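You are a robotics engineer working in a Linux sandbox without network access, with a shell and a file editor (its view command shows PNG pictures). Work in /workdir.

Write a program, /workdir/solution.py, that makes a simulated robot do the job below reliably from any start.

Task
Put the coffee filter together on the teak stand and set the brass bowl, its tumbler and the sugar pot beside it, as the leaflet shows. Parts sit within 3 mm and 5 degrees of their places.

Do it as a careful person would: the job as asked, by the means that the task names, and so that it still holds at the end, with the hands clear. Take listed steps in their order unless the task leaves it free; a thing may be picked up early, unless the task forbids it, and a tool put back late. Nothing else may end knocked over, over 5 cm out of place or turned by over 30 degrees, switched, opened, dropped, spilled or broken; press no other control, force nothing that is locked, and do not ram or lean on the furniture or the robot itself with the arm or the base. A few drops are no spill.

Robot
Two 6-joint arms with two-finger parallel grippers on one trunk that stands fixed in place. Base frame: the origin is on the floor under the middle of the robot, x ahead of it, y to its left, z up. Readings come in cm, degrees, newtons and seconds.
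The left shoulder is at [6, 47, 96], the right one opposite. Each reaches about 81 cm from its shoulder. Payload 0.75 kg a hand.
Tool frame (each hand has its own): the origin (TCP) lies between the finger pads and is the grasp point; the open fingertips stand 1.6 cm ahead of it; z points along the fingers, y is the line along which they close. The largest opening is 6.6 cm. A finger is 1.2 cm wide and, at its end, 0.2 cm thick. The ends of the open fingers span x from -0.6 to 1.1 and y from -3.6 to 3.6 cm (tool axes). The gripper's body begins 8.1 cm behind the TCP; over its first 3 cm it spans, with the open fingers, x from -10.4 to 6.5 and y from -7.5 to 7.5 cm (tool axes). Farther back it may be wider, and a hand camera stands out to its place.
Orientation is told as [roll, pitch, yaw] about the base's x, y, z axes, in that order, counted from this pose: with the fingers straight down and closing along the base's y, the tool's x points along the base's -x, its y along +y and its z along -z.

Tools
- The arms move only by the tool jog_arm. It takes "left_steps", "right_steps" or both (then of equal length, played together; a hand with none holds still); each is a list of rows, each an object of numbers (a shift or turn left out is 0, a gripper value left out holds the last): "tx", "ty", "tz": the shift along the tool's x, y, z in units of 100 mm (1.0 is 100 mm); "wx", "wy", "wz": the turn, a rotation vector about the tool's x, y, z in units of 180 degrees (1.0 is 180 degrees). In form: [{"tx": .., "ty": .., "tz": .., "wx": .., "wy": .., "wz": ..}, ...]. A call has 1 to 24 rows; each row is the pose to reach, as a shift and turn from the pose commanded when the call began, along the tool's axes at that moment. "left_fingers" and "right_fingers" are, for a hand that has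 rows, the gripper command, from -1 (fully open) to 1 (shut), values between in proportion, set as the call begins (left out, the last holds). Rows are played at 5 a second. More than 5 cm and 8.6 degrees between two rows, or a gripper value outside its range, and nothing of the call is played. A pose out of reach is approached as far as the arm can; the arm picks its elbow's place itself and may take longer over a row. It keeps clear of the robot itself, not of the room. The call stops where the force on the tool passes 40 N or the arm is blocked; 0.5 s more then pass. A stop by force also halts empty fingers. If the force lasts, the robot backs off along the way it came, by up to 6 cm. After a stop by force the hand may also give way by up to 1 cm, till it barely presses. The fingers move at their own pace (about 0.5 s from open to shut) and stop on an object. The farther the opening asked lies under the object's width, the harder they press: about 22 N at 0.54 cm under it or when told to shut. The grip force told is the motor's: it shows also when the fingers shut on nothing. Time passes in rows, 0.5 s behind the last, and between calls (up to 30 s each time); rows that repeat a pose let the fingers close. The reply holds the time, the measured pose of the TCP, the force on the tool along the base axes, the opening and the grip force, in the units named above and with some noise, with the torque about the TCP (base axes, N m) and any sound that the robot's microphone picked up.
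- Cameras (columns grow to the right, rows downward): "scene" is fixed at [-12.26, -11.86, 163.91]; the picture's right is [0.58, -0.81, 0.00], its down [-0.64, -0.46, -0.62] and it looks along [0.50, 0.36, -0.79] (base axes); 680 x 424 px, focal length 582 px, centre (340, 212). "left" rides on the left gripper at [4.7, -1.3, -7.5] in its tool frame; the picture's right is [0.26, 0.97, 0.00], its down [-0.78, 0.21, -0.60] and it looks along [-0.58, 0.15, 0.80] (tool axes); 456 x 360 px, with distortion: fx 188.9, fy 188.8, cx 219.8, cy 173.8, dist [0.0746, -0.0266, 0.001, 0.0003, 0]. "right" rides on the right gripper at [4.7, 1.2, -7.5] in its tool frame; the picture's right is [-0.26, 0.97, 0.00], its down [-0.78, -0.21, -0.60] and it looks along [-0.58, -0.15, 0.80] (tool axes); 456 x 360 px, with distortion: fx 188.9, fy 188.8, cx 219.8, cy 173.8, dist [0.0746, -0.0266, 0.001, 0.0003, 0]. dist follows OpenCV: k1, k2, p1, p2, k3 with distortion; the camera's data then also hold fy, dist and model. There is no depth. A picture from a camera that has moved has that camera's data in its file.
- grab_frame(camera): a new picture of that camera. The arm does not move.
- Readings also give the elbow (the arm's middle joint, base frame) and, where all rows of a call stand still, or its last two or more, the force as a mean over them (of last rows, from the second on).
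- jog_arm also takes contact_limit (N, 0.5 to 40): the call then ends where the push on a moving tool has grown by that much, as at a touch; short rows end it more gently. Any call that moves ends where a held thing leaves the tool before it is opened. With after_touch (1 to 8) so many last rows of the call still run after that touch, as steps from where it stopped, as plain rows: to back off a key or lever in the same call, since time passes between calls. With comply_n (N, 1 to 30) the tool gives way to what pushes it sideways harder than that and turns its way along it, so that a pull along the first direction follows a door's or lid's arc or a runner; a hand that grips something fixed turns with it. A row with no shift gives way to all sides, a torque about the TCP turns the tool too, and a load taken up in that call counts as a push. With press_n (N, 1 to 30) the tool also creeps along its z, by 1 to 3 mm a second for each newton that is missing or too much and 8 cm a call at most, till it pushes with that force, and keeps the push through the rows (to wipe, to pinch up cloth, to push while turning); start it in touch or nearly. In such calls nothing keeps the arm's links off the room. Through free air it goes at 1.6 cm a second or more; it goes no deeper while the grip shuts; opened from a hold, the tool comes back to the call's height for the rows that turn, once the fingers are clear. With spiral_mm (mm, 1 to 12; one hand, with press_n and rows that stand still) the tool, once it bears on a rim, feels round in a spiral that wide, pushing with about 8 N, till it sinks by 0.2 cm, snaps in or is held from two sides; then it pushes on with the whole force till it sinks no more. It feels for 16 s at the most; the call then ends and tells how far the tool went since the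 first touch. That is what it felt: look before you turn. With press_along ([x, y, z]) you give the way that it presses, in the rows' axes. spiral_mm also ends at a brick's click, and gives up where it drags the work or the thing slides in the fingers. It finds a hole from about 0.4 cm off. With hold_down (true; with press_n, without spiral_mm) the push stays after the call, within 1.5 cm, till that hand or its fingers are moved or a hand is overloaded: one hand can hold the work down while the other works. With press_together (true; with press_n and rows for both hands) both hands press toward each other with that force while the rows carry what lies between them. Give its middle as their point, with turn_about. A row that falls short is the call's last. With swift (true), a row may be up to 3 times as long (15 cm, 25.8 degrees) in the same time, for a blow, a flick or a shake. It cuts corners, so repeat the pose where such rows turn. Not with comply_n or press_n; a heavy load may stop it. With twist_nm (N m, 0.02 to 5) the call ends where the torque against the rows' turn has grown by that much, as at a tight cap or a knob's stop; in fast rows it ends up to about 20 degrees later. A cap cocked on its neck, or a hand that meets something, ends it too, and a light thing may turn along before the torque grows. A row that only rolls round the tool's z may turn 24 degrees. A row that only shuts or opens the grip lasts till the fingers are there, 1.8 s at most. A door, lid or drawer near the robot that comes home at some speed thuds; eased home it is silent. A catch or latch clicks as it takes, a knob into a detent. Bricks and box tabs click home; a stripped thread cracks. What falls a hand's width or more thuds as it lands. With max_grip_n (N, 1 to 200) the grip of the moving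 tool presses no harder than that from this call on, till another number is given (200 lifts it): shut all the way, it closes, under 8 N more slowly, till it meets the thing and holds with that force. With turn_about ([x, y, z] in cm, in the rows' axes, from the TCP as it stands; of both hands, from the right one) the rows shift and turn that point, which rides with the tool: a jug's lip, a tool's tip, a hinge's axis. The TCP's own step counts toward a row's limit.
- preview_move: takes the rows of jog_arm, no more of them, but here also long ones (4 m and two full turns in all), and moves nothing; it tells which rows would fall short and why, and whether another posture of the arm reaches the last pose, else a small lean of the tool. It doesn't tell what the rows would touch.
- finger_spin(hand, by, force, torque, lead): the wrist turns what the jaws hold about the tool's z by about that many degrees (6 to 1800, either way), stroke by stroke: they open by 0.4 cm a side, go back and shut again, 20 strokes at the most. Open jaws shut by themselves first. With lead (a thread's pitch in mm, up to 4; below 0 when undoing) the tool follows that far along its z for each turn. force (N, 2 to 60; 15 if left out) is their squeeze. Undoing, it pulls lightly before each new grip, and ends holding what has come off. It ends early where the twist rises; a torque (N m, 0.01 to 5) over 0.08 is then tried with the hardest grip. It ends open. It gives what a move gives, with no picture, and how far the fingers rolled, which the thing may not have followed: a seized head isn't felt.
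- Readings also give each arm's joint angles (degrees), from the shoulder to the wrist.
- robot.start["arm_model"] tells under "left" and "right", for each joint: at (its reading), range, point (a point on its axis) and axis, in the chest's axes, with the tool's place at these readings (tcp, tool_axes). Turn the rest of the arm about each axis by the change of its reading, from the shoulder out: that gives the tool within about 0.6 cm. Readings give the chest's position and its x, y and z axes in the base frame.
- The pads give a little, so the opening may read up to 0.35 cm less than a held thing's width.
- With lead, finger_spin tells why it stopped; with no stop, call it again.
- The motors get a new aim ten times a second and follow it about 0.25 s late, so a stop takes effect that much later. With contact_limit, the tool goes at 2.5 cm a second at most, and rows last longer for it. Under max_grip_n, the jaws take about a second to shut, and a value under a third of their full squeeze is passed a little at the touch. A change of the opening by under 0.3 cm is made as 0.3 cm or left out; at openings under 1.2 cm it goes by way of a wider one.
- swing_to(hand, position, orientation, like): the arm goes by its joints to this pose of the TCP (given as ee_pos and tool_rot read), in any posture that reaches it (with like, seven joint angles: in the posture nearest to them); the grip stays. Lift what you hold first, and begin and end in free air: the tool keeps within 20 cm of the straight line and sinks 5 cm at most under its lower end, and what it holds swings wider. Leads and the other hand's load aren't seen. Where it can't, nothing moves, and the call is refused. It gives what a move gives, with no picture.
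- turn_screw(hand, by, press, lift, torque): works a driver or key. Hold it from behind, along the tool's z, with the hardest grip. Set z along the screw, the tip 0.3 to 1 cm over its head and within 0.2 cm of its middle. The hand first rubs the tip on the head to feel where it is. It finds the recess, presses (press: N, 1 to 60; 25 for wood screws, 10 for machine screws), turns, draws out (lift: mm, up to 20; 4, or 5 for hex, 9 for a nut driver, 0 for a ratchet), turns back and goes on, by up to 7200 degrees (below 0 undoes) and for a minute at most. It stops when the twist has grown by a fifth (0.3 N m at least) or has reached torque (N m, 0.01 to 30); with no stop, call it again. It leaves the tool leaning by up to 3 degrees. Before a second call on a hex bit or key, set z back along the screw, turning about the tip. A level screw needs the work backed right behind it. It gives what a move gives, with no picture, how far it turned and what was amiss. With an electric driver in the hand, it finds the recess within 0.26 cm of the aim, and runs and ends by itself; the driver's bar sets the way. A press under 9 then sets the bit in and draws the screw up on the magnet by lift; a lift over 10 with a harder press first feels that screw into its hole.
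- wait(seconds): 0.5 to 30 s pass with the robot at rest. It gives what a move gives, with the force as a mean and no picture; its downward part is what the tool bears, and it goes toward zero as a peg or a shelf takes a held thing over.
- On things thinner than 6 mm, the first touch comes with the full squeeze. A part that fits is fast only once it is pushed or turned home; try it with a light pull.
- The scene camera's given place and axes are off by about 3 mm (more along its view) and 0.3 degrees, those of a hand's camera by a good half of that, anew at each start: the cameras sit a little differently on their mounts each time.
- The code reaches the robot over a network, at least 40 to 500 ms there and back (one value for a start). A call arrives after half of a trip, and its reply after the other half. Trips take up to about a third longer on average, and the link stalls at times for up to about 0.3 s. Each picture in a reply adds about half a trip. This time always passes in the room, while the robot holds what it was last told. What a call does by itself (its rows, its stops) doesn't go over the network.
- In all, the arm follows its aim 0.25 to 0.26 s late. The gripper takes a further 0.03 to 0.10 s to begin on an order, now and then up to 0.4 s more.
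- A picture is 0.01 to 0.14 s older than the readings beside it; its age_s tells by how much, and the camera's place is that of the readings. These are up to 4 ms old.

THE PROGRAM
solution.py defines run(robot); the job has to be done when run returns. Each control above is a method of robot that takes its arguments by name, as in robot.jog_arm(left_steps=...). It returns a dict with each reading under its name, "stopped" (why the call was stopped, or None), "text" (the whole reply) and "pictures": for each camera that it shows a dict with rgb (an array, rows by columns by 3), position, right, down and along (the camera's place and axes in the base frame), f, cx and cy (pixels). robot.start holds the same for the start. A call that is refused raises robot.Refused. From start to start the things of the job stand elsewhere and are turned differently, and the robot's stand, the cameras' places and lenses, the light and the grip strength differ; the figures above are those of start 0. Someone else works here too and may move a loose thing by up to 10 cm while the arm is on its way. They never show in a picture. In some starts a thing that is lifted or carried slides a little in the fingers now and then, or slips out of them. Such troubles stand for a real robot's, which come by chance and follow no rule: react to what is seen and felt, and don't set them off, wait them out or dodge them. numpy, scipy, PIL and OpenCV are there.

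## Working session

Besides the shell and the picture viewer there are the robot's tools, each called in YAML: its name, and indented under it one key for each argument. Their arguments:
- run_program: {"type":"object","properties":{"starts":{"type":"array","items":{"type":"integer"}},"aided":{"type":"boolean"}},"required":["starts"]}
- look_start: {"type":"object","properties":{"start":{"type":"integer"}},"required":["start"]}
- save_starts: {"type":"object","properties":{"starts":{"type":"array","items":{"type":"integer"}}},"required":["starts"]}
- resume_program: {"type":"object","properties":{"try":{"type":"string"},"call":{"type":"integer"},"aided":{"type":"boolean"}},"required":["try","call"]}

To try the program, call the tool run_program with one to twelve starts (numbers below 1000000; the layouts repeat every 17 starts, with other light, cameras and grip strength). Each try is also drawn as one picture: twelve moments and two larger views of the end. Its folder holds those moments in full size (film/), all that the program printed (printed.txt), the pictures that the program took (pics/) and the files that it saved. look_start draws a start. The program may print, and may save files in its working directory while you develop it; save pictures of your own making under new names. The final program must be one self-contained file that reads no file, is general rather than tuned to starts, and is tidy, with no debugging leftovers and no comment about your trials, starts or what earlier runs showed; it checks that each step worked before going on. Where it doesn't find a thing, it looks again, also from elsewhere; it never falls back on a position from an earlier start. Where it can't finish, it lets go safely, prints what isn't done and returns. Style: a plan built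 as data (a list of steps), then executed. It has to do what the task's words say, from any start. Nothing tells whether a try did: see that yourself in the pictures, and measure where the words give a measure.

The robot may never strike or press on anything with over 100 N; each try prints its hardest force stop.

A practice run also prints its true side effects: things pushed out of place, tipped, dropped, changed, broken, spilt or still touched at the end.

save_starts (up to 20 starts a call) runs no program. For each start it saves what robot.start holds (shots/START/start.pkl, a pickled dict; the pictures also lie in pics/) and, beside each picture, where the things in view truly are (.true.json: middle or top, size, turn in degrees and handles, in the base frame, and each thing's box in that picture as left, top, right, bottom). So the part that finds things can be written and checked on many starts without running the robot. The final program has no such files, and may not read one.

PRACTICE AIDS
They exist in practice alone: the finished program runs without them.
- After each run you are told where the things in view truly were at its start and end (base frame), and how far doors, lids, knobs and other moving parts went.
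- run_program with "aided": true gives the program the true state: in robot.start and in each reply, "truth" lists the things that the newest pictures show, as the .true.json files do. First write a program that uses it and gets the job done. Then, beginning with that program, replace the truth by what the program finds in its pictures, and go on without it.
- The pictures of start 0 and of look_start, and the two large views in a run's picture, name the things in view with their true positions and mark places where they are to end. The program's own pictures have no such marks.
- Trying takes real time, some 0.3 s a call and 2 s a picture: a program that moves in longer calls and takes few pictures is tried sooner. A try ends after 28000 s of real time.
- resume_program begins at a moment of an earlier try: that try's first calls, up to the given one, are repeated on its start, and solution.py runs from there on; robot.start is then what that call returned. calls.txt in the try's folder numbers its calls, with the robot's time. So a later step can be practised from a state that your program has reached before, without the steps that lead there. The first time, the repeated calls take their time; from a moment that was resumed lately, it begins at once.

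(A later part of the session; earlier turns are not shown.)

```bash
cd /workdir; cat src/3_vision* src/4_search*
```

```text
# ------------------------------------------------------------------------------------ vision

class Picture:
    """A picture with its lens; `pose` is the best knowledge of where it was taken from."""

    def __init__(self, data):
        self.rgb = data['rgb'].astype(np.float32)
        self.tone = cv2.GaussianBlur(np.sqrt(self.rgb + 4), (0, 0), 0.6)
        axes = np.array([data['right'], data['down'], data['along']]).T
        self.pose = frame(data['position'], Rotation.from_matrix(axes).as_matrix())
        self.focal = np.array([data['f'], data.get('fy', data['f'])])
        self.centre = np.array([data['cx'], data['cy']])
        self.distortion = data.get('dist', np.zeros(5))
        self.clear = np.zeros(self.rgb.shape[:2] + (2,), np.uint8)
        self.clear[3:-3, 3:-3] = 1

    def pixels(self, points):
        """Where points of the camera's frame show."""
        k1, k2, p1, p2 = self.distortion[:4]
        x, y = np.moveaxis(points[..., :2] / np.maximum(points[..., 2:], 0.05), -1, 0)
        r2 = np.minimum(x * x + y * y, 2.6)
        gain = 1 + k1 * r2 + k2 * r2 * r2
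        x, y = np.clip(x, -9, 9), np.clip(y, -9, 9)
        return self.centre + self.focal * np.stack(
            [x * gain + 2 * p1 * x * y + p2 * (r2 + 2 * x * x),
             y * gain + 2 * p2 * x * y + p1 * (r2 + 2 * y * y)], -1)

    def hide(self, corners, finger):
        """Marks a convex piece of a finger, given in the camera's frame, as blocking the view."""
        lines = np.linspace(corners[:, None], corners[None], 8).reshape(-1, 3)
        lines = lines[lines[:, 2] > 0.3]
        hull = cv2.convexHull(self.pixels(lines).round().astype(np.int32))
        mask = self.clear[..., finger].copy()
        cv2.fillConvexPoly(mask, hull, 0)
        self.clear[..., finger] = cv2.polylines(mask, [hull], True, 0, 7)

    def shows(self, pixels, before=False):
        """Which pixels show the room, or else a finger that the thing looked for lies before."""
        middle = np.array(self.rgb.shape[1::-1]) / 2
        return ((np.abs(pixels - middle) < middle - 3).all(-1)
                & ((sample(self.clear, pixels, cv2.INTER_NEAREST) > 0) | before).all(-1))


def sample(image, pixels, mode=cv2.INTER_LINEAR):
    return cv2.remap(image, pixels.astype(np.float32), None, mode)


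class EdgeFit:
    """Moves a shape until its edges lie on those of a picture.

    `view` maps a stack of parameter vectors to the shape's frames as the camera sees them, and
    `blockers` lists other shapes with such a frame.  A `held` shape is partly before the fingers.
    Afterwards `count` tells how many edge points show and `match` how well they fit, from 0 to 1.
    """

    def __init__(self, picture, shape, view, blockers=(), held=None):
        self.picture, self.shape, self.view = picture, shape, view
        self.blockers, self.held = blockers, held
        self.match, self.count = 0.0, 0

    @property
    def refuted(self):
        """Enough of the shape should show, but it doesn't."""
        return self.count > 30 and self.match < 0.4

    def linearise(self, values, root):
        """Lists the visible edge points and how each moves across its edge with the values."""
        views = self.view(np.vstack([values, values + 1e-3 * root.T]))
        eye = inverse(views[0])[:3, 3]
        lines = self.shape.edges(eye, bool(self.held))
        points = np.vstack([line[:-1] for line, _ in lines])
        ahead = np.vstack([line[:-1] + 0.01 * np.diff(line, axis=0) for line, _ in lines])
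        signs = np.concatenate([np.full(len(line) - 1, sign) for line, sign in lines])
        before = (self.held.grip.before_fingers(points, self.held.place[1]) if self.held
                  else np.zeros((len(points), 2), bool))
        seen = carry(views, points)
        pixels = self.picture.pixels(seen)
        along = self.picture.pixels(carry(views[0], ahead)) - pixels[0]
        normals = unit(along[:, ::-1] * [1, -1])
        slopes = ((pixels[1:] - pixels[0]) * normals).sum(-1).T / 1e-3
        shown = ((seen[0, :, 2] > 0.5 * length(seen[0])) & self.picture.shows(pixels[:1], before)[0]
                 & ~self.shape.hides(points, eye, -0.03))
        for other, view in self.blockers:
            back = inverse(view)
            shown &= ~other.hides(carry(back, seen[0]), back[:3, 3], 0.2)
        self.at, self.normals, self.slopes, self.signs, self.before = (
            column[shown] for column in (pixels[0], normals, slopes, signs, before))

    def contrast(self, reach):
        """The edge strength at half-pixel offsets across each edge point."""
        offsets = np.arange(-reach - 0.75, reach + 0.76, 0.5)
        across = self.at[:, None] + offsets[:, None] * self.normals[:, None]
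        sideways = 1.2 * self.normals[:, None, ::-1] * [1, -1]
        tone = sum(sample(self.picture.tone, across + k * sideways, cv2.INTER_CUBIC)
                   for k in (-1, 0, 1))
        slope = (tone[:, 3:] - tone[:, :-3]) / 4.5
        usable = self.picture.shows((across[:, 3:] + across[:, :-3]) / 2, self.before[:, None])
        usable &= self.signs[:, None] * slope[..., 1] >= 0
        return offsets[:-3] + 0.75, length(slope) * usable

    def search(self, scale, start):
        """Samples ever narrower clouds of changes for the one with the most edge under it."""
        reach = 3 * scale * np.percentile(length(self.slopes), 90)
        _, weights, axes = np.linalg.svd(self.slopes, full_matrices=False)
        axes = axes[scale * weights > 0.15 * np.sqrt(len(self.slopes))]
        if reach < 3 or not len(axes):
            return 0
        offsets, strength = self.contrast(int(min(reach, 45)) + 2)
        strength = strength / (strength + 0.5)
        slopes, rows = self.slopes @ axes.T, np.arange(len(self.slopes))
        mean, cloud = np.zeros(len(axes)), np.eye(len(axes)) * scale ** 2
        random = np.random.default_rng(0)
        for _ in range(8):
            blur = np.sqrt(np.median(((slopes @ cloud) * slopes).sum(1)))
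            smooth = gaussian_filter1d(strength, max(0.5, 0.5 * blur), axis=1)
            trials = random.multivariate_normal(mean, cloud, 2000)
            columns = np.clip(((trials @ slopes.T - offsets[0]) * 2).round(), 0, len(offsets) - 1)
            scores = smooth[rows, columns.astype(int)].sum(1)
            costs = 0.3 * (length(start + trials @ axes) / max(scale, 1)) ** 2
            best = trials[np.argsort(costs - scores)[:60]]
            mean, cloud = best.mean(0), 1.3 * np.atleast_2d(np.cov(best.T))
        return mean @ axes

    def refine(self, reach, start):
        """A robust least-squares step towards the nearest edges."""
        offsets, strength = self.contrast(reach + 0.5)
        rows, last = np.arange(len(strength)), len(offsets) - 2
        peak = np.clip((strength * np.exp(-0.5 * (offsets / reach) ** 2)).argmax(1), 1, last)
        for _ in range(2):
            before, here, after = (strength[rows, peak + k] for k in (-1, 0, 1))
            peak = np.clip(peak + (after > here) - (before > here), 1, last)
        before, here, after = (strength[rows, peak + k] for k in (-1, 0, 1))
        trust = (here >= np.maximum(np.maximum(before, after), 0.15)) * here / (here + 0.4)
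        bend = np.minimum(before - 2 * here + after, -1e-6)
        found = offsets[peak] + 0.25 * (before - after) / bend
        change = np.zeros(len(start))
        for _ in range(5):
            misses = found - self.slopes @ change
            weights = trust * np.clip(1 - (misses / reach) ** 2, 0, 1) ** 2 / 0.7 ** 2
            self.information = self.slopes.T @ (weights[:, None] * self.slopes) + np.eye(len(start))
            change = np.linalg.solve(self.information, self.slopes.T @ (weights * found) - start)
        self.support = trust * (np.abs(misses) < 1)
        return change

    def solve(self, values, covariance, rounds=((0.3,), (1, 0.3), (2.5, 0.8, 0.3))):
        """The best values and their covariance, looked for near first and then farther off."""
        variances, axes = np.linalg.eigh(covariance)
        root = (axes * np.sqrt(np.abs(variances)))[:, variances > 1e-10]
        best, result = -np.inf, (values, covariance)
        for scales in rounds:
            moved = np.zeros(root.shape[1])
            for stage, size in ([(self.search, scale) for scale in scales]
                                + [(self.refine, reach) for reach in (2.5, 2, 1.5, 1.5)]):
                self.linearise(values + root @ moved, root)
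                if len(self.slopes) < 12:
                    break
                moved += stage(size, moved)
            else:
                score = (self.support - 0.3).sum() - 0.2 * moved @ moved
                if score > best:
                    best, self.count = score, len(self.slopes)
                    self.match = self.support.sum() / (self.count + 5)
                    result = values + root @ moved, root @ np.linalg.solve(self.information, root.T)
            if self.count < 30:
                break
        return result


class JointFit(EdgeFit):
    """Fits a body to several pictures at once."""

    def __init__(self, pictures, body, others):
        super().__init__(None, body.shape, body.moved)
        rooms = [inverse(picture.pose) for picture in pictures]
        self.fits = [EdgeFit(picture, body.shape, lambda steps, room=room: room @ body.moved(steps),
                             [(other.shape, room @ other.pose) for other in others])
                     for picture, room in zip(pictures, rooms)]

    def linearise(self, values, root):
        for fit in self.fits:
            fit.linearise(values, root)
        self.slopes = np.vstack([fit.slopes for fit in self.fits])

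    def contrast(self, reach):
        offsets, strengths = zip(*(fit.contrast(reach) for fit in self.fits if len(fit.slopes)))
        return offsets[0], np.vstack(strengths)


def ramp(values, low, high):
    return np.clip((values - low) / (high - low), 0, 1)


class TopView:
    """A picture laid flat on a level plane over the table, with its colours told apart."""
    per_cm = 3
    grid = np.moveaxis(np.mgrid[12:80:1 / per_cm, -50:62:1 / per_cm], 0, -1)

    def __init__(self, picture, height):
        self.picture = picture
        seen = carry(inverse(picture.pose), self.points(height))
        self.pixels = picture.pixels(seen).astype(np.float32)
        self.known = (picture.shows(self.pixels) & (seen[..., 2] > 0.5 * length(seen))).astype(np.float32)
        rgb = sample(cv2.GaussianBlur(picture.rgb, (0, 0), 0.7), self.pixels)
        red, green, blue = np.moveaxis(rgb, -1, 0)
        warmth = (red - blue) / (np.maximum(red, blue) + 3)
        hue = (green - blue) / np.maximum(red - blue, 2)
        wood = (warmth > 0.3) & (hue < 0.35) & (self.known > 0)
        light = green / (np.median(red[wood]) if wood.any() else 80)
        grey = ramp(np.abs(warmth + 0.07), 0.4, 0.25)
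        self.colours = {
            'teak': ramp(warmth, 0.12, 0.25) * ramp(warmth, 0.85, 0.7)
            * ramp(hue, 0.27, 0.38) * ramp(hue, 0.72, 0.6),
            'brass': ramp(warmth, 0.6, 0.78) * ramp(hue, 0.3, 0.42),
            'steel': grey * ramp(light, 0.2, 0.4),
            'dark': ramp(light, 0.4, 0.2) * ramp(warmth, 0.6, 0.4),
            'white': grey * ramp(light, 0.9, 1.5)}

    @classmethod
    def points(cls, height):
        return np.dstack([cls.grid, np.full(cls.grid.shape[:2], TABLE + height)])

    def offsets(self, reach):
        count = int(reach * self.per_cm)
        return np.mgrid[-count:count + 1, -count:count + 1] / self.per_cm

    def mean(self, values, region):
        """The mean over a region round every place; what isn't seen counts as zero."""
        return cv2.filter2D((values * self.known).astype(np.float32), -1,
                            (region / region.sum()).astype(np.float32),
                            borderType=cv2.BORDER_CONSTANT)

    def shifted(self, layer, offset):
        matrix = np.c_[np.eye(2), -offset[::-1] * self.per_cm]
        return cv2.warpAffine(layer, matrix, layer.shape[1::-1])

    def rim(self, radius):
        """How much brighter it is inside a circle round every place than outside, from -1 to 1."""
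        tone, total = np.log(self.picture.rgb[..., 1] + 12), 0
        for direction in ring(1, 0, 24)[:-1, :2]:
            inner, outer = (sample(tone, self.shifted(self.pixels, direction * (radius + gap)))
                            for gap in (-0.17, 0.17))
            total += np.tanh((inner - outer) / 0.25) * self.shifted(self.known, direction * radius)
        return total / 24


def stand_guesses(picture):
    """Poses of the stand that the teak colour suggests, the likeliest first."""
    view = TopView(picture, STAND.height)
    teak, (x, y) = view.colours['teak'], view.offsets(18)
    guesses = []
    for yaw in range(-90, 90, 5):
        cos, sin = np.cos(np.radians(yaw)), np.sin(np.radians(yaw))
        beyond = np.maximum(np.abs(cos * x + sin * y) - STAND.half_depth,
                            np.abs(cos * y - sin * x) - STAND.half_width)
        score = (view.mean(teak - 0.3, beyond < 0)
                 - view.mean(teak - 0.3, (beyond > 0.5) & (beyond < 3)))
        best = np.unravel_index(score.argmax(), score.shape)
        guesses.append((score[best], frame(np.r_[view.grid[best], TABLE], turn(UP * yaw))))
    return sorted(guesses, key=lambda guess: -guess[0])


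def likeness(picture, part, level):
    """How much every place looks like the part standing at a level, and how much is in view."""
    height = part.rings[0][1]
    rims = [radius + bead for radius, z, bead, _ in part.rings if abs(z - height) < 0.3]
    radius = rims[0]
    view = TopView(picture, level + height)
    distance = np.hypot(*view.offsets(radius + 2))
    colour = view.colours[part.colour]
    score = np.mean([sign * view.rim(size) for size, sign in zip(rims, (1, -1))], 0)
    score += 0.6 * view.mean(colour - 0.5, distance < rims[-1] - 0.25)
    if part.colour != 'dark':
        score -= 0.3 * view.mean(colour, (distance > radius + 0.4) & (distance < radius + 1.2))
    if part is LID:
        knob = TopView(picture, level + part.height - 0.4)
        score += 0.4 * (knob.mean(knob.colours['dark'], distance < 0.7)
                        - 0.5 * knob.mean(1, distance < 0.7))
    return cv2.dilate(score.astype(np.float32), None), view.mean(1, distance < radius + 0.5)


def patchiness(picture, shape):
    """How much every place is the middle of a patch of a shape's colour, and how much is in view."""
    view = TopView(picture, 0.8 * shape.radius)
    distance, colour = np.hypot(*view.offsets(6)), view.colours[shape.colour]
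    around = view.mean(colour, (distance > 4.5) & (distance < 6))
    return view.mean(colour, distance < 2) - 0.6 * around, view.mean(1, distance < 2)


def pooled(maps):
    """The mean of several pictures' scores, each given with its shares in view."""
    scores, shares = np.sum(maps, 0)
    return scores / np.maximum(shares + 0.1, 1)


def foot_evidence(picture, body):
    """Positive if the foot of a lying pot, and not its mouth, mirrors the reddish table."""
    view, evidence = inverse(picture.pose) @ body.pose, 0
    for z, outward in ((0, -1), (body.shape.height, 1)):
        facing = outward * unit(inverse(view)[:3, 3] - z * UP)[2]
        pixels = picture.pixels(carry(view, ring(body.shape.radius / 2, z, 8)))[None]
        if facing > 0.15 and picture.shows(pixels).all():
            red, green, _ = np.median(sample(picture.rgb, pixels)[0], 0)
            evidence -= outward * facing * ((red - green) / (red + 3) - 0.28 * facing)
    return evidence
```

```bash
cd /workdir; cat src/5_arm* src/6_planning*
```

```text
# --------------------------------------------------------------------------------------- arm

class Arm:
    """One arm, with running estimates of how it errs and of how its joints stick."""
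    JOINTS = [0, 1, 3, 4, 5, 6]
    BASE, OFFSET, FLEX, PLAY, MOUNT = (slice(k, k + 6) for k in range(0, 30, 6))
    ERROR_SPREAD = np.array([1.5, 1.5, 0.7, 0.15, 0.15, 0.5,
                             1, 1, 1, 2.5, 2.5, 2.5,
                             0, 0.15, 0.15, 0.5, 0.5, 0.5,
                             0.08, 0.08, 0.08, 0.12, 0.12, 0.12,
                             0.17, 0.17, 0.35, 0.2, 0.2, 0.2])
    FRICTION = np.array([0.3, 0.55, 0.38, 0.25, 0.15, 0.25])

    def __init__(self, robot, side):
        self.robot, self.side, self.sign = robot, side, 1 if side == 'left' else -1
        start = robot.start
        model, chest = start['arm_model'][side], np.array(start['chest position'])
        self.home, self.limits, pivots, axes = (np.array(model[key], float)[self.JOINTS]
                                                for key in ('at', 'range', 'point', 'axis'))
        self.pivots, self.axes = pivots + chest, unit(axes)
        self.shoulder = self.pivots[1]
        self.home_tool = frame(model['tcp'] + chest, Rotation.from_matrix(
            np.transpose(model['tool_axes'])).as_matrix())
        self.errors, self.covariance = np.zeros(30), np.diag(self.ERROR_SPREAD ** 2)
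        self.lead = np.c_[np.zeros((6, 2)), self.FRICTION]
        self.lead_covariance = np.tile(np.diag([0.15, 0.1, 0.08]) ** 2, (6, 1, 1))
        self.read(start)
        self.mount = inverse(self.reading) @ Picture(start['pictures'][side]).pose
        self.parking = np.r_[self.shoulder + [19, -5 * self.sign, 14], 0, 0, 0]
        self.gate = np.r_[self.shoulder + [19, -20 * self.sign, 14], 0, 0, 0]
        self.last_seen, self.aim, self.held = self.joints, None, None
        self.mount_known = self.anchored = False

    @property
    def loaded(self):
        return self.held is not None and self.opening > 0.06

    def read(self, reply):
        self.reading = tool_frame(np.r_[reply[self.side + '_ee_pos'], reply[self.side + '_tool_rot']])
        self.opening = reply[self.side + '_opening']
        coarse = np.array(reply[self.side + '_joint angles'])[self.JOINTS]
        self.joints = self.solve(self.reading, coarse, lambda joints: self.chain(joints)[0])[0]

    def chain(self, joints):
        """The tool's frame, and the joints' pivots and axes, as the motors tell them."""
        link, pivots, axes = frame(np.zeros(joints.shape[:-1] + (3,))), [], []
        for k, (pivot, axis) in enumerate(zip(self.pivots, self.axes)):
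            pivots.append(link[..., :3, :3] @ pivot + link[..., :3, 3])
            axes.append(link[..., :3, :3] @ axis)
            rotation = turn((joints[..., k:k + 1] - self.home[k]) * axis)
            link = link @ frame(pivot - rotation @ pivot, rotation)
        return link @ self.home_tool, np.stack(pivots, -2), np.stack(axes, -2)

    def loads(self, joints):
        """Roughly the torque of gravity on each joint, in N m."""
        tool, pivots, axes = self.chain(joints)
        masses = ((0.8, pivots[..., 1:3, :].mean(-2), 1), (0.9, pivots[..., 3, :], 3),
                  (0.8, carry(tool, np.array([[-1.8, 0, -11]]))[..., 0, :], 5))
        return sum(-0.1 * mass * np.cross(axes, place[..., None, :] - pivots)[..., 2]
                   * (np.arange(6) <= last) for mass, place, last in masses)

    def tool(self, joints=None, errors=None):
        """Where the tool truly is."""
        joints = self.joints if joints is None else joints
        errors = self.errors if errors is None else errors
        bent = (joints + errors[..., self.OFFSET] + errors[..., self.PLAY]
                + errors[..., self.FLEX] * self.loads(joints))
        base = frame(self.shoulder) @ nudge(errors[..., self.BASE]) @ frame(-self.shoulder)
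        return base @ self.chain(bent)[0]

    def camera_on_tool(self, errors):
        return self.mount @ nudge(errors[..., self.MOUNT])

    def camera(self, errors):
        return self.tool(errors=errors) @ self.camera_on_tool(errors)

    def pose(self):
        """The true pose, with the yaw counted on so that it tells how the wrist is wound."""
        return wound(tool_pose(self.tool()), self.joints[5] - self.joints[0])

    def solve(self, targets, joints, forward):
        """Joint angles that bring `forward` to the targets, and how far it stays off."""
        for _ in range(25):
            now = forward(joints)
            miss = np.concatenate([targets[..., :3, 3] - now[..., :3, 3], 20 * np.radians(
                angles(targets[..., :3, :3] @ np.swapaxes(now[..., :3, :3], -1, -2)))], -1)
            if np.abs(miss).max() < 1e-3:
                break
            _, pivots, axes = self.chain(joints)
            rates = np.concatenate([np.cross(axes, now[..., None, :3, 3] - pivots), 20 * axes], -1)
            step = np.degrees(np.linalg.solve(rates @ np.swapaxes(rates, -1, -2) + 0.1 * np.eye(6),
                                              rates @ miss[..., None])[..., 0])
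            joints = joints + step * 20 / np.maximum(20, np.abs(step).max(-1, keepdims=True))
        return joints, length(miss)

    def joints_for(self, poses):
        """Joint angles for true poses, and the room left to the nearest joint limit."""
        targets = tool_frame(poses)
        wrist = targets[..., :3, 3] - 20 * targets[..., :3, 2] - self.shoulder
        waist = -bearing(wrist)
        guess = np.stack(np.broadcast_arrays(waist, 20, 70, 0, 80, waist + poses[..., 5]), -1)
        joints, miss = self.solve(targets, guess, self.tool)
        room = np.minimum(joints - self.limits[:, 0], self.limits[:, 1] - joints).min(-1)
        room = np.min([room, joints[..., 4] - 15, joints[..., 2] - 20], 0)
        return joints, np.where(miss < 0.02, room, -90)

    def anchor(self, camera):
        """Takes the likeliest errors that put the camera at this frame as a first estimate."""
        errors, noise = self.errors, np.diag(np.repeat([0.2, 0.4], 3) ** 2)
        for _ in range(3):
            misses = step_of(inverse(camera) @ self.camera(np.vstack([errors, errors + 1e-3 * np.eye(30)])))
            slopes = (misses[1:] - misses[0]).T / 1e-3
            errors = self.errors + self.covariance @ slopes.T @ np.linalg.solve(
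                slopes @ self.covariance @ slopes.T + noise, slopes @ (errors - self.errors) - misses[0])
        self.errors = errors

    def doubt(self):
        """Takes back some trust in the estimate, so that a wrong one can be put right."""
        spread = 0.2 * self.ERROR_SPREAD
        spread[self.MOUNT] = 0
        self.covariance, self.anchored = self.covariance + np.diag(spread ** 2), False

    def forget_play(self):
        """The play in the gears is taken up anew once the joints have moved."""
        keep = np.ones(30)
        keep[self.PLAY] = np.exp(-0.05 - np.abs(self.joints - self.last_seen).max() / 8)
        self.errors, self.last_seen = self.errors * keep, self.joints
        self.covariance = (self.covariance * np.outer(keep, keep)
                           + np.diag((1 - keep ** 2) * self.ERROR_SPREAD ** 2))

    def take_over(self):
        """Commands the pose where the arm stands, so that later rows count from a known one."""
        pose = tool_pose(self.reading)
        like = np.insert(self.joints, 2, 0.0)
        self.aim = self.reading
        with suppress(self.robot.Refused):
            self.read(self.robot.swing_to(hand=self.side, position=pose[:3].tolist(),
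                                          orientation=pose[3:].tolist(), like=like.tolist()))

    def play(self, aims, opening=None):
        """Plays commanded frames as rows."""
        for first in range(0, len(aims), 24):
            steps = step_of(inverse(self.aim) @ aims[first:first + 24]) / np.repeat([10, 180], 3)
            order = {self.side + '_steps': [dict(zip(('tx', 'ty', 'tz', 'wx', 'wy', 'wz'), row))
                                            for row in steps.tolist()]}
            if opening is not None:
                order[self.side + '_fingers'] = float(np.clip(1 - opening / 3.3, -1, 1))
            reply = self.robot.jog_arm(**order)
            self.aim = aims[first:first + 24][-1]
            self.read(reply)
            if reply['stopped'] or 'out of reach' in reply['text']:
                self.take_over()
                raise Trouble(f"the {self.side} arm was stopped: {reply['stopped']}")

    def grip(self, opening):
        if self.aim is None:
            self.take_over()
        self.play(np.array([self.aim] * 4), opening)

    def move(self, *waypoints, pace=3.0, free=True, opening=None):
        """Follows straight lines through true poses, leading each joint by its sag and friction."""
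        if self.aim is None:
            self.take_over()
        poses = spaced([self.pose(), *waypoints], pace)
        joints, room = self.joints_for(poses)
        if room.min() < -12 or (np.clip(joints, *self.limits.T) != joints).any():
            raise Trouble(f'the {self.side} arm does not reach')
        strides = np.diff(np.vstack([self.joints, joints]), axis=0)
        heading = np.clip(strides / 0.08, -1, 1)
        terms = np.stack([self.loads(joints), np.ones_like(joints), heading], -1)
        aims = joints + (terms * self.lead).sum(-1)
        before = self.joints
        self.play(self.chain(np.vstack([aims, aims[-1:]]))[0], opening)
        if free:
            self.learn_lead(terms[-1], aims[-1] - self.joints, np.abs(joints[-1] - before))

    def settle(self, target, tolerance, tries, point=(0, 0, 0)):
        """Repeats a small move until a point of the tool is where it should be; tells the miss."""
        for _ in range(tries):
            self.move(target, pace=1.5)
            miss = length(((self.tool() - tool_frame(target)) @ [*point, 1])[:3] * [1, 1, 0.6])
            if miss < tolerance:
                break
        return miss

    def lower(self, target, height):
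        """Goes down from a height to just under a pose, in stages, and no farther once caught."""
        for level in np.linspace(height, -0.2, int(np.ceil((height + 0.2) / 1.6)) + 1)[1:]:
            self.move(raised(target, level), pace=0.4, free=False)
            if self.pose()[2] > target[2] + level + 0.6:
                break

    def learn_lead(self, terms, lead, travel):
        for k in np.flatnonzero(travel > 0.1):
            covariance = self.lead_covariance[k] + np.diag([0, 0.02, 0.01]) ** 2
            noise = 0.15 + 0.03 * min(travel.max(), 10)
            gain = covariance @ terms[k] / (terms[k] @ covariance @ terms[k] + noise ** 2)
            self.lead[k] += gain * np.clip(lead[k] - terms[k] @ self.lead[k], -0.8, 0.8)
            self.lead_covariance[k] = covariance - np.outer(gain, terms[k] @ covariance)


def spaced(waypoints, pace):
    """Poses along the waypoints, `pace` cm or twice as many degrees apart, easing in and out."""
    waypoints = np.array(waypoints, float)
    legs = np.diff(waypoints, axis=0)
    rows = np.maximum(length(legs[:, :3]), length(legs[:, 3:]) / 2) / pace
    poses = []
    for start, leg, count in zip(waypoints, legs, rows):
        ends = [0.2, 0.7] if count > 1.5 else []
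        middle = np.linspace(0.7 * bool(ends), count - 0.7 * bool(ends),
                             1 + int(np.ceil(count - 1.4 * bool(ends))))[1:]
        shares = np.r_[ends, middle, [count - 0.2, count] if ends else []] / max(count, 1e-9)
        poses += [start + share * leg for share in (shares if len(shares) else [1])]
    return np.array(poses)


def stops(waypoints, stride):
    """The waypoints after the first, and poses between them at most `stride` apart on the level."""
    return [pose for start, end in zip(waypoints, waypoints[1:]) if length(end - start) > 0.1
            for pose in np.linspace(start, end, 2 + int(length((end - start)[:2]) / stride))[1:]]


# ---------------------------------------------------------------------------------- planning

Grasp = namedtuple('Grasp', 'cost arm part load yaw')

IMPOSSIBLE = 100
cost_of = operator.itemgetter(0)

HAND = np.array([[x, y, -9.7, 1.7] for x in (-1.4, 1.4) for y in (-6, -3, 0, 3, 6)]
                + [[4.8, y, -8.9, 1.9] for y in (-1.3, 1.3)]
                + [[-8.3, 0, -10.8, 2.4], [-7.5, 0, -13, 2.4], [-4.5, 0, -12, 2.4],
                   [0, 0, -13.5, 4], [0, 0, -17, 3.5], [0, 0, -20, 3.5]])
FINGER = np.array([[0.3, 0.1, 1.2, 0.5], [0.3, 0.4, -0.2, 0.75], [0.4, 0.8, -1.8, 1.1],
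                   [0.4, 1.1, -3.5, 1.5], [0.7, 1.4, -5.8, 2.1]])


def planned_hold(part, grip, lean, side):
    """The part's frame in the tool's when it is gripped with this lean, on this side."""
    axes = tool_frame([0, 0, 0, -side * grip.roll, lean, 0])[:3, :3]
    contact = grip.height * UP
    if grip.kind == 'wall':
        lip = part.radius - grip.width / 2 - 0.11 * grip.depth
        contact += side * lip * unit(axes[:, 1] * [1, 1, 0]) - [0.4 * grip.depth * axes[0, 2], 0, 0]
    return inverse(frame(contact - axes @ grip.contact, axes))


def holding_poses(hold, place, yaws):
    """Tool poses at these yaws that have the held part upright with its foot on the place."""
    pose = tool_pose(inverse(hold))
    yaws = np.asarray(yaws, float)
    poses = np.zeros(yaws.shape + (6,)) + pose
    poses[..., :3] = place + turn((yaws - pose[5])[..., None] * UP) @ pose[:3]
    poses[..., 5] = yaws
    return poses


class Space:
    """The room that the hand has among the parts.

    The leaflet and tall kitchen things stand behind and to the left of the working area, so the
    hand keeps within that area or above them, as far as it can.
    """
    TALL, PLATFORM_TOP, PLATFORM_FRONT = 28.0, 83.0, 23.0

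    def __init__(self, stand, bodies):
        self.stand, self.bodies = stand, bodies
        places = carry(inverse(stand.pose), np.array([body.place for body in bodies.values()]))
        (front, right, _), (back, left, _) = places.min(0), places.max(0)
        self.back = STAND.half_depth + 2.5
        self.left = max(left + 3.5, STAND.half_width + 9)
        self.front = min(front, -12) - 5
        grid = np.mgrid[front - 2:back:7j, right:self.left - 2.5:17j, :1]
        self.spots = carry(stand.pose, grid.reshape(3, -1).T)

    def without(self, part):
        """The room as it will be once a part is picked up."""
        space = copy.copy(self)
        space.bodies = {other: body for other, body in self.bodies.items() if other is not part}
        return space

    def judge(self, arm, poses, opening, touching=None, load=None):
        """For each pose: room to the joint limits, gap to things, and overhang out of the area.

        The fingers may touch what stands at the place `touching`.  A `load` needs less room below
        than beside it, so that it is carried low.
        """
        joints, room = arm.joints_for(poses)
        tools, pivots = tool_frame(poses), arm.chain(joints)[1]
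        balls = np.vstack([(FINGER + [0, opening / 2, 0, 0]) * [1, side, 1, 1] for side in (-1, 1)]
                          + [HAND])
        forearm = np.moveaxis(np.linspace(pivots[..., 4, :], pivots[..., 2, :], 7)[1:], 0, -2)
        hull = carry(load.pose, load.shape.hull) if load else np.zeros((0, 3))
        centres = np.concatenate([carry(tools, balls[:, :3]), forearm,
                                  carry(tools, hull) + (2 - HEADROOM) * UP], -2)
        radii = np.r_[balls[:, 3], np.full(6, 3.0), np.zeros(len(hull))]
        local = carry(inverse(self.stand.pose), centres)
        x, y, z = np.moveaxis(local, -1, 0)
        gaps = [z, length(np.maximum(0, np.abs(local) - STAND.corner)),
                (centres[..., ::2] - [self.PLATFORM_FRONT, self.PLATFORM_TOP]).max(-1)]
        for body in self.bodies.values():
            gaps.append(body.distance(centres))
            if touching is not None and length((body.place - touching)[:2]) < 1.5:
                gaps[-1][..., :2 * len(FINGER)] = 9
        gaps = np.min(gaps, 0)
        if touching is not None:
            gaps[..., :2 * len(FINGER)] += 0.5
        beyond = np.maximum(x - self.back, np.minimum(y - self.left, x - self.front))
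        overhang = np.minimum(beyond, self.TALL - z) + radii
        return room, (gaps - radii).min(-1), np.maximum(0, overhang.max(-1))

    def costs(self, arm, poses, place, rise, opening, squareness):
        """How awkward it is to work at a place in each pose and up to `rise` above it."""
        column = raised(poses, np.linspace([0], [rise], 3))
        room, gap, overhang = self.judge(arm, column, opening, place)
        room, gap, overhang = room.min(0), gap.min(0), overhang.max(0)
        askew = poses[:, 5] - bearing(self.stand.pose[:3, 0])
        slant = 180 - tilt_of(tool_frame(poses))
        return (IMPOSSIBLE * ((room < 3) | (gap < -0.25)) + 0.1 * np.maximum(0, 12 - room)
                + 25 * (gap < 0.1) + 2 * np.maximum(0, 1.5 - gap) ** 2
                + overhang + 0.5 * overhang ** 2 + squareness * (askew / 45) ** 2 + (slant / 35) ** 2)

    def best_pose(self, arm, hold, place, rise, opening, squareness):
        """The lowest cost of holding something upright at a place, and the pose for that."""
        poses = holding_poses(hold, place, bearing(place - arm.shoulder) + np.arange(-120, 121, 10))
        costs = self.costs(arm, poses, place, rise, opening, squareness)
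        return costs.min(), poses[costs.argmin()]

    def best_grasp(self, arms, part, sequel):
        """The cheapest grasp, where `sequel` tells the cost of going on with an arm and a load."""
        body, grasps = self.bodies[part], []
        spins = frame(np.zeros(3), turn(np.outer(np.arange(0, 360, 10), UP)))
        for arm, (rank, grip) in itertools.product(arms, enumerate(body.shape.grips)):
            for lean, side in itertools.product(body.shape.leans(grip), grip.sides):
                holds = planned_hold(body.shape, grip, lean, side) @ spins
                poses = wound(tool_pose(body.pose @ inverse(holds)), bearing(body.place - arm.shoulder))
                costs = rank + self.costs(arm, poses, body.place, HOVER, grip.gape, 0.1)
                load, cost = Load(body.shape, grip, holds[costs.argmin()]), costs.min()
                if cost < IMPOSSIBLE:
                    cost += sequel(arm, load)[0]
                grasps.append(Grasp(cost, arm, part, load, poses[costs.argmin(), 5]))
        return min(grasps, key=cost_of)

    def free_spots(self, shape, near):
        """Costs and places, among those where the parts first stood, with room for a shape."""
        beyond = np.abs(carry(inverse(self.stand.pose), self.spots)) - STAND.corner
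        gaps = [length(np.maximum(0, beyond)), self.spots[:, 0] - self.PLATFORM_FRONT]
        gaps += [body.distance(self.spots + 2.5 * UP) for body in self.bodies.values()]
        gaps = np.min(gaps, 0) - shape.radius
        costs = 0.08 * length(self.spots - near) + np.maximum(0, 2.5 - gaps) ** 2
        roomy = gaps >= min(0.5, gaps.max())
        return sorted(zip(costs[roomy], self.spots[roomy]), key=cost_of)[:6]

    def best_spot(self, near, arm, load):
        """The lowest cost of standing a load on a free spot near a place, and the pose for that.

        It may be left leaning, but better so little that it falls upright by itself.
        """
        shape, lean = load.shape, 180 - tilt_of(load.pose)
        axis = unit(np.cross(UP, load.pose[2, :3]))
        steep = np.degrees(np.arctan(shape.profile[0, 0] / shape.height))
        best = (np.inf, None)
        for tilt in np.arange(max(0, lean - 65), lean + 5, 7.5):
            level = load.pose @ inverse(shape.tipped(tilt, axis))
            risk = min((tilt / steep) ** 4, 20)
            for extra, spot in self.free_spots(shape, near):
                if risk + extra < best[0]:
                    cost, pose = self.best_pose(arm, level, spot, HEADROOM, load.grip.slack, 0)
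                    best = min(best, (cost + risk + extra, pose), key=cost_of)
        return best

    def route(self, arm, goal, opening):
        """Waypoints to a pose, as low and as direct as the things on the way allow."""
        ends = np.array([arm.pose(), goal])
        _, gaps, overhangs = self.judge(arm, ends, opening, load=arm.held)
        floor, options = ends[:, 2].max(), []
        for height in np.arange(floor, max(floor, 111) + 0.1, 1.5):
            for inward in (0, 4, 9):
                tops = ends.copy()
                tops[:, :2] -= inward * unit(ends[:, :2] - arm.shoulder[:2])
                tops[:, 2] = height
                poses = spaced([ends[0], *tops, goal], 2)
                room, gap, overhang = self.judge(arm, poses, opening, load=arm.held)
                needed = (gaps + 0.4 * length(poses[:, None, :2] - ends[:, :2])).min(1).clip(max=2)
                fault = (IMPOSSIBLE * (room.min() < 2) + 5 * max(0, (needed - gap).max() - 0.2)
                         + 3 * max(0, overhang.max() - overhangs.max() - 0.2))
                if fault == 0:
                    return [*tops, goal]
                options.append((fault + 0.01 * (height + inward), [*tops, goal]))
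        return min(options, key=cost_of)[1]
```

```bash
cd /workdir; cat src/7_workplace* src/8_handling*
```

```text
# --------------------------------------------------------------------------------- workplace

class Workplace:
    """What is known of the table, and the ways of looking that keep it up to date."""
    # Viewpoints as (arm, x and y from the stand's middle, height, yaw).
    SURVEY = [(1, -7, -14, 30, 0), (1, -7, 0, 27, 20), (0, -7, 12, 30, 0), (0, -7, -4, 27, -20),
              (0, -14, 16, 31, 25), (0, 0, 8, 33, -40), (1, -14, -18, 31, -25), (1, 0, -8, 33, 40),
              (1, -19, -10, 28, 0), (0, -19, 12, 28, 0)]
    # Spreads of the pose: of the stand, which slides easily, and of parts.
    CREEP = [0.06, 0.06, 0, 0, 0, 0.15]
    STANDING = [0.4, 0.4, 0.02, 0, 0, 0]
    PERCHED = [0.3, 0.3, 0.3, 3, 3, 0]
    SEATED = [0.05, 0.05, 0.02, 0, 0, 0]
    LYING = [0.4, 0.4, 0.1, 2, 2, 5]

    def __init__(self, robot):
        self.robot = robot
        self.arms = [Arm(robot, 'left'), Arm(robot, 'right')]
        self.stand, self.space, self.working = None, None, None
        self.bodies, self.seated, self.mistakes = {}, set(), []

    def grab(self, camera):
        return Picture(self.robot.grab_frame(camera=camera)['pictures'][camera])

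    def snap(self, arm):
        """A picture from the hand, placed by the arm's estimate and with the fingers masked."""
        picture, fingers = self.grab(arm.side), Fingers(arm.opening)
        arm.forget_play()
        if arm.opening > WIDE_OPEN - 0.1 and not arm.mount_known:
            fit = EdgeFit(picture, fingers, lambda errors: inverse(arm.camera_on_tool(errors)))
            result = fit.solve(arm.errors, arm.covariance)
            if fit.match > 0.45:
                (arm.errors, arm.covariance), arm.mount_known = result, True
        for finger, side in enumerate((-1, 1)):
            for hull in fingers.hulls(side):
                picture.hide(carry(inverse(arm.camera_on_tool(arm.errors)), hull), finger)
        picture.pose = arm.camera(arm.errors)
        return picture

    def measure(self, arm, picture, parts=()):
        """Fits the load, the stand and the parts, which corrects the arm too; returns the fits."""
        bodies = [body for body in (arm.held, self.stand) if body]
        bodies += [self.bodies[part] for part in parts]
        spreads = np.concatenate([body.spread for body in bodies])
        values = np.r_[arm.errors, np.zeros(len(spreads))]
        covariance = block_diag(arm.covariance, np.diag(spreads ** 2))

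        def pose(values, body):
            if body not in bodies:
                return body.pose
            return body.moved(values[..., 30 + 6 * bodies.index(body):][..., :6])

        def view(values, body):
            if body is arm.held:
                return inverse(arm.camera_on_tool(values[..., :30])) @ pose(values, body)
            seen = inverse(arm.camera(values[..., :30]))
            if body.shape in self.seated:
                seen = seen @ pose(values, self.stand) @ inverse(self.stand.pose)
            return seen @ pose(values, body)

        fits = {}
        for body in bodies:
            blockers = [(other.shape, view(values, other))
                        for other in (arm.held, *self.bodies.values()) if other not in (None, body)]
            fit = fits[body.shape] = EdgeFit(picture, body.shape, partial(view, body=body),
                                             blockers, body if body is arm.held else None)
            result = fit.solve(values, covariance)
            if fit.match > 0.4:
                values, covariance = result
        arm.errors, arm.covariance = values[:30], covariance[:30, :30]
        picture.pose = arm.camera(arm.errors)
        for body in bodies:
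            if body is not self.stand:
                body.pose = pose(values, body)
        self.shift_stand(pose(values, self.stand))
        return fits

    def sight(self, arm, part):
        """Measures a part that should lie under the hand."""
        body = self.bodies[part]
        expected = body.place
        fits = self.measure(arm, self.snap(arm), [part])
        match = fits[body.shape].match
        note('sight', part.name, told(fits), body.place, tilt_of(body.pose), length(body.place - expected))
        if match < 0.42:
            self.mistakes.append(body)
        if match < 0.42 or length(body.place - expected) > 1:
            raise Trouble(f'the {part.name} is not where it was')

    def shift_stand(self, pose):
        for part in self.seated:
            self.bodies[part].pose = pose @ inverse(self.stand.pose) @ self.bodies[part].pose
        self.stand.pose = pose

    def draw_back(self, arm):
        """Brings the hand from wherever it starts to its parking place, keeping it high."""
        outward = arm.pose()[:2] - arm.shoulder[:2]
        near = arm.parking.copy()
        near[:2] = arm.shoulder[:2] + 22 * unit(outward)
        near[5] = bearing(outward) / 2
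        arm.move(near, arm.parking, opening=WIDE_OPEN)

    def go(self, arm, goal, opening=None):
        """Travels to a pose over the table, with the other arm out of the way."""
        if self.working is not arm:
            self.park()
            self.working = arm
            arm.move(arm.gate, opening=opening)
        waypoints = self.space.route(arm, goal, opening or arm.opening) if self.space else [goal]
        arm.move(*waypoints, opening=opening)

    def park(self):
        arm = self.working
        if arm:
            self.go(arm, arm.gate)
            arm.move(arm.parking)
            self.working = None

    def arm_for(self, place):
        """The arm at work if it has the place well within reach, or else the nearer one."""
        if self.working and length((place - self.working.shoulder)[:2]) < 66:
            return self.working
        return min(self.arms, key=lambda arm: length(place - arm.shoulder))

    def view(self, arm, place, height, yaw=0):
        """A picture of the place from as steeply above as the arm reaches, clear of the fingers."""
        pitches, shares = np.mgrid[10:-50:-10, 1:0.4:-0.1].T.reshape(-1, 2).T
        poses = np.array([[0, 0, TABLE + height, 0, pitch, yaw] for pitch in pitches], float)
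        tools = tool_frame(poses)
        eyes, sights = (tools @ arm.mount)[:, :3, 3], tools[:, :3, :3] @ [-0.21, 0, 1]
        poses[:, :2] = (arm.shoulder + np.outer(shares, place - arm.shoulder)
                        - eyes - sights * (place[2] - eyes[:, 2:]) / sights[:, 2:])[:, :2]
        self.go(arm, poses[(arm.joints_for(poses)[1] > 6).argmax()], WIDE_OPEN)
        return self.snap(arm)

    def stand_in(self, picture, spread=(1, 1, 1, 3, 3, 3)):
        """The stand's pose as a picture shows it, or None."""
        best, room = (0.55, None), inverse(picture.pose)
        for _, guess in stand_guesses(picture)[:3]:
            blockers = [(part, room @ guess @ inverse(self.stand.pose) @ body.pose
                         if part in self.seated else room @ body.pose)
                        for part, body in self.bodies.items()]
            fit = EdgeFit(picture, STAND, lambda steps: room @ guess @ nudge(steps), blockers)
            step, _ = fit.solve(np.zeros(6), np.diag(spread) ** 2)
            if fit.count > 120 and fit.match > best[0]:
                best = (fit.match, guess @ nudge(step))
        return best[1]

    def find_stand(self):
        """Finds the stand with the scene camera or, failing that, with a hand's."""
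        pose = self.stand_in(self.grab('scene'), [1, 1, 0, 0, 0, 3])
        for arm, (x, y) in itertools.product(self.arms, ((46, 8), (52, 0), (42, 20), (42, -12))):
            if pose is None:
                pose = self.stand_in(self.view(arm, np.array([x, y * arm.sign, TABLE + 3]), 32))
        if pose is None:
            raise Trouble('the stand is not to be seen')
        self.stand = Body(STAND, flat_on_table(pose), self.CREEP)

    def locate(self, arm, picture):
        """Finds from the stand where a picture was taken; tells whether that worked."""
        seen = None if arm.anchored else self.stand_in(picture)
        if seen is not None:
            ends = np.array([[0, -STAND.half_width, 0], [0, STAND.half_width, 0]])
            moved = length(carry(seen, ends) - carry(self.stand.pose, ends)).max()
            if self.space and moved > 2:
                self.shift_stand(flat_on_table(seen))
            arm.anchor(self.stand.pose @ inverse(seen) @ picture.pose)
        arm.anchored = self.measure(arm, picture)[STAND].match > 0.5
        return arm.anchored

    def likeness(self, pictures, part, level):
        """How much every place looks like the part; less so where it was looked for in vain."""
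        return pooled([likeness(picture, part, level) for picture in pictures]) - sum(
            0.15 * (length(TopView.grid - body.place[:2]) < 1.5)
            for body in self.mistakes if body.shape is part)

    def on_stand(self):
        """Which places of a top view lie on the stand."""
        places = carry(inverse(self.stand.pose), TopView.points(0))
        return (np.abs(places) < STAND.corner).all(-1)

    def recognise(self, pictures, parts):
        """Places the parts where the pictures agree on them, the surest first; returns the rest."""
        on_stand = self.on_stand()
        maps = {part: np.where(on_stand, self.likeness(pictures, part, STAND.height),
                               self.likeness(pictures, part, 0)) for part in parts}
        taken = [body for part, body in self.bodies.items() if part not in parts]
        while maps:
            for (part, scores), body in itertools.product(maps.items(), taken):
                apart = 0.7 * (part.radius + body.shape.radius)
                scores[length(TopView.grid - body.place[:2]) < apart] = -1
            part = max(maps, key=lambda part: maps[part].max() - part.sure)
            if maps[part].max() < part.sure:
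                break
            cell = np.unravel_index(maps.pop(part).argmax(), on_stand.shape)
            level, spread = (STAND.height, self.PERCHED) if on_stand[cell] else (0, self.STANDING)
            self.bodies[part] = Body(part, frame(TopView.points(level)[cell]), spread)
            taken = [self.bodies[part]]
        return list(maps)

    def survey(self, parts):
        """Looks from one viewpoint after the other until all the parts are recognised."""
        pictures, missing = [], parts
        for count, (side, x, y, height, yaw) in enumerate(self.SURVEY):
            arm = self.arms[side]
            picture = self.view(arm, carry(self.stand.pose, np.array([[x, y, 3]]))[0], height, yaw)
            if self.locate(arm, picture):
                pictures.append(picture)
            if count % 2 and count > 2 and len(pictures) > 1:
                missing = self.recognise(pictures, parts)
                if not missing and all(arm.anchored for arm in self.arms):
                    break
        note('survey', len(pictures), [part.name for part in missing])
        if len(pictures) < 2:
            self.stand = None if self.space is None else self.stand
            raise Trouble('the stand is not to be seen from the hands')
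        self.space = self.space or Space(self.stand, self.bodies)
        return pictures, missing

    def patches(self, pictures, part):
        """Places in the working area that have a part's colour, the likeliest first."""
        scores = pooled([patchiness(picture, part.toppled or part) for picture in pictures])
        x, y, _ = np.moveaxis(carry(inverse(self.stand.pose), TopView.points(0)), -1, 0)
        scores[(x < -24) | (x > 9) | (np.abs(y) > 28)] = 0
        for body in self.space.without(part).bodies.values():
            scores[length(TopView.grid - body.place[:2]) < body.shape.radius + 1] = 0
        while scores.max() > 0.1:
            cell = np.unravel_index(scores.argmax(), scores.shape)
            yield TopView.points(STAND.height * self.on_stand()[cell])[cell]
            scores[length(TopView.grid - TopView.grid[cell]) < 3.5] = 0

    def try_out(self, pictures, part, body):
        """Fits a guess at how a part rests, and tells how well that serves."""
        others = [other for other in self.space.without(part).bodies.values()
                  if length(other.place - body.place) < 15]
        fit = JointFit(pictures, body, others)
        body.pose = body.moved(fit.solve(np.zeros(6), np.diag(body.spread) ** 2, [(1, 0.3)])[0])
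        return fit.match - 0.05 * sum(length(other.place - body.place) < 1.5
                                      for other in self.mistakes if other.shape is body.shape)

    def find_fallen(self, pictures, part, hints):
        """Looks for a part that may lean or lie, at the hinted places and where its colour is."""
        best = (0.45, None)
        for place in itertools.islice(itertools.chain(hints, self.patches(pictures, part)), 18):
            guesses = [part.resting(place, tilt, heading, [1, 1, 0.5, 8, 8, 0])
                       for tilt, step in ((0, 360), (25, 60)) for heading in range(0, 360, step)]
            if part.toppled:
                guesses += [part.toppled.resting(place, part.toppled.tilt, heading,
                                                 [1, 1, 0.15, 1, 1, 10]) for heading in range(0, 360, 30)]
            scored = [(self.try_out(pictures, part, body), body) for body in guesses]
            note('  fallen?', place, ' | '.join(f'{s:.2f} t{tilt_of(b.pose):.0f} h{bearing(b.pose[:3, 2]):.0f}' for s, b in sorted(scored, key=cost_of)[:-5:-1]))
            best = max(best, *scored, key=cost_of)
            if best[0] > 0.55:
                break
        body = best[1]
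        if body:
            body.spread = self.PERCHED if body.shape is part else self.LYING
            self.bodies[part] = body
            if body.shape is part.toppled and body.shape.tilt == 90:
                self.tell_ends_apart(pictures, part)

    def tell_ends_apart(self, pictures, part):
        """Looks at the nearer end of a lying pot, as its outline is alike either way round."""
        body = self.bodies[part]
        ahead = body.pose[:3, 2] * np.copysign(1, body.pose[0, 2])
        arm = self.arm_for(body.place)
        picture = self.view(arm, body.pivot - 12 * ahead, 17, np.clip(bearing(ahead), -60, 60))
        fits = self.measure(arm, picture, [part])
        note('ends', told(fits), np.array([foot_evidence(picture, body) for picture in (picture, *pictures)]))
        if sum(foot_evidence(picture, body) for picture in (picture, *pictures)) < 0:
            body.pose = body.pose @ frame(part.height * UP, turn(np.array([180, 0, 0])))


# ---------------------------------------------------------------------------------- handling

class Handling(Workplace):
    """Picks parts up, carries them and lets them go, checking every move."""

    def __init__(self, robot):
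        super().__init__(robot)
        self.grasp, self.lifted = None, set()

    def grasp_pose(self, height):
        """The pose of the chosen grasp, so far short of the part as it was last measured."""
        _, _, part, load, yaw = self.grasp
        body = self.bodies[part]
        way = body.pose[:3, 2] if body.shape is part else UP
        return wound(tool_pose(frame(height * way) @ body.pose @ inverse(load.pose)), yaw)

    def make_room(self, grasp, sequel):
        """Sets a loose neighbour aside if that allows for a much better grasp."""
        place = self.bodies[grasp.part].place
        for other, body in self.space.without(grasp.part).bodies.items():
            if other not in self.seated and length(body.place - place) < 13:
                better = self.space.without(other).best_grasp(self.arms, grasp.part, sequel)
                if better.cost < min(grasp.cost - 15, IMPOSSIBLE):
                    self.stand_aside(other, body.place + 8 * unit(body.place - place))
                    raise Trouble(f'the {other.name} was in the way')

    def reach_for(self, part, sequel, may_make_room=True):
        """Chooses a grasp and brings the open fingers just over the part, measuring it twice."""
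        grasp = self.space.best_grasp(self.arms, part, sequel)
        if grasp.cost > 15 and may_make_room:
            self.make_room(grasp, sequel)
        if grasp.cost > IMPOSSIBLE:
            raise Trouble(f'no grasp serves for the {part.name}')
        self.grasp, arm = grasp, grasp.arm
        note('grasp', part.name, grasp.cost, arm.side, grasp.load.grip.height, self.grasp_pose(0))
        self.go(arm, self.grasp_pose(max(HOVER, grasp.load.clearance + 1)), WIDE_OPEN)
        self.sight(arm, part)
        arm.settle(self.grasp_pose(grasp.load.clearance), 0.15, 2)
        self.sight(arm, part)
        return arm

    def pick_up(self):
        _, arm, part, planned, _ = self.grasp
        arm.grip(planned.grip.gape)
        arm.settle(self.grasp_pose(planned.clearance), 0.1, 2)
        miss = arm.settle(self.grasp_pose(0), 0.12, 3)
        note('at grasp', miss)
        if miss > 0.5:
            raise Trouble(f'the fingers did not get round the {part.name}')
        arm.grip(0)
        if not planned.grip.fits(arm.opening):
            raise Trouble(f'the fingers did not close on the {part.name}')
        hold = inverse(arm.tool()) @ self.bodies.pop(part).pose
        hold[1, 3] = planned.place[1]
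        arm.held = Load(planned.shape, planned.grip, hold)
        self.lifted.add(part)
        arm.move(raised(arm.pose(), 2.0), pace=1.0)
        self.check_load(arm)

    def check_load(self, arm, seats=()):
        """Measures how the load sits in the hand and where the hand is; returns the fits."""
        load = arm.held
        if not load.grip.fits(arm.opening):
            raise Trouble(f'the {load.shape.name} is not properly in the hand')
        fits = self.measure(arm, self.snap(arm), seats)
        note('load', told(fits), (arm.tool() @ load.pose)[:3, 3], tilt_of(arm.tool() @ load.pose), load.place, arm.opening)
        if fits[load.shape].refuted:
            raise Trouble(f'the {load.shape.name} is not seen in the hand')
        load.match = min(load.match, fits[load.shape].match)
        return fits

    def has_slid(self, arm):
        """Looks whether the load has slid in the fingers, and if so follows it."""
        load, before, eye = arm.held, arm.held.pose, inverse(arm.camera_on_tool(arm.errors))
        slides = load.grip.slides(load.grasped, -arm.tool()[2, :3])
        if not arm.loaded:
            raise Trouble(f'the {load.shape.name} has slipped out')
        if arm.opening < load.grip.width / 2:
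            load.pose = slides[-1]
        else:
            picture, best = self.snap(arm), 0.4
            for pose in (before, *slides):
                body = Load(load.shape, load.grip, pose)
                fit = EdgeFit(picture, load.shape, lambda steps: eye @ body.moved(steps), held=body)
                step, _ = fit.solve(np.zeros(6), np.diag(body.spread) ** 2)
                if fit.match > best:
                    best, load.pose = fit.match + 0.03, body.moved(step)
                if pose is before and fit.match > 0.85 * load.match:
                    break
                note('   slide?', fit.match, fit.count, body.moved(step)[:3, 3], tilt_of(arm.tool() @ body.moved(step)))
        return length(carry(load.pose - before, load.shape.hull)).max() > 0.7

    def bring(self, arm, choose, rise):
        """Carries the load to `rise` over a pose, which it chooses anew if the load slides.

        A load that has slid would drag, so it is looked at every few cm.
        """
        for _ in range(4):
            pose = choose(arm, arm.held)[1]
            route = self.space.route(arm, raised(pose, rise), arm.opening)
            for stop in stops([arm.pose(), *route], 3.5):
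                arm.move(stop, pace=2.0)
                if self.has_slid(arm):
                    note('SLID', arm.held.place, arm.opening)
                    break
            else:
                return pose
        raise Trouble(f'the {arm.held.shape.name} keeps sliding')

    def let_go(self):
        """Opens the fingers a little and draws them back, clear of the part."""
        _, arm, part, planned, _ = self.grasp
        if arm.loaded:
            self.bodies[part] = Body(part, frame((arm.tool() @ arm.held.pose)[:3, 3]), self.PERCHED)
        arm.grip(max(planned.grip.slack, arm.opening))
        arm.held = self.grasp = None
        back = -arm.tool()[:3, 2]
        arm.move(arm.pose() + np.r_[back, 0, 0, 0] * planned.clearance / max(back[2], 0.6), pace=1.5)

    def set_down(self, arm, near):
        """Lowers the load onto a free spot near a place, as upright as its hold allows."""
        self.has_slid(arm)
        pose = self.bring(arm, partial(self.space.best_spot, near), HEADROOM)
        note('aside', pose, tilt_of(tool_frame(pose) @ arm.held.pose))
        arm.lower(pose, HEADROOM)

    def stand_aside(self, part, near, may_make_room=False):
        """Picks up a part, which may lie, and stands it near a place."""
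        arm = self.reach_for(part, partial(self.space.without(part).best_spot, near), may_make_room)
        self.pick_up()
        self.set_down(arm, near)
        self.let_go()

    def free_hand(self):
        """Sets down what is still in the hand, and draws the fingers back."""
        if self.grasp:
            arm = self.grasp.arm
            for _ in range(2):
                with suppress(Trouble):
                    if arm.loaded:
                        self.set_down(arm, arm.pose()[:3])
                    break
            self.let_go()
```

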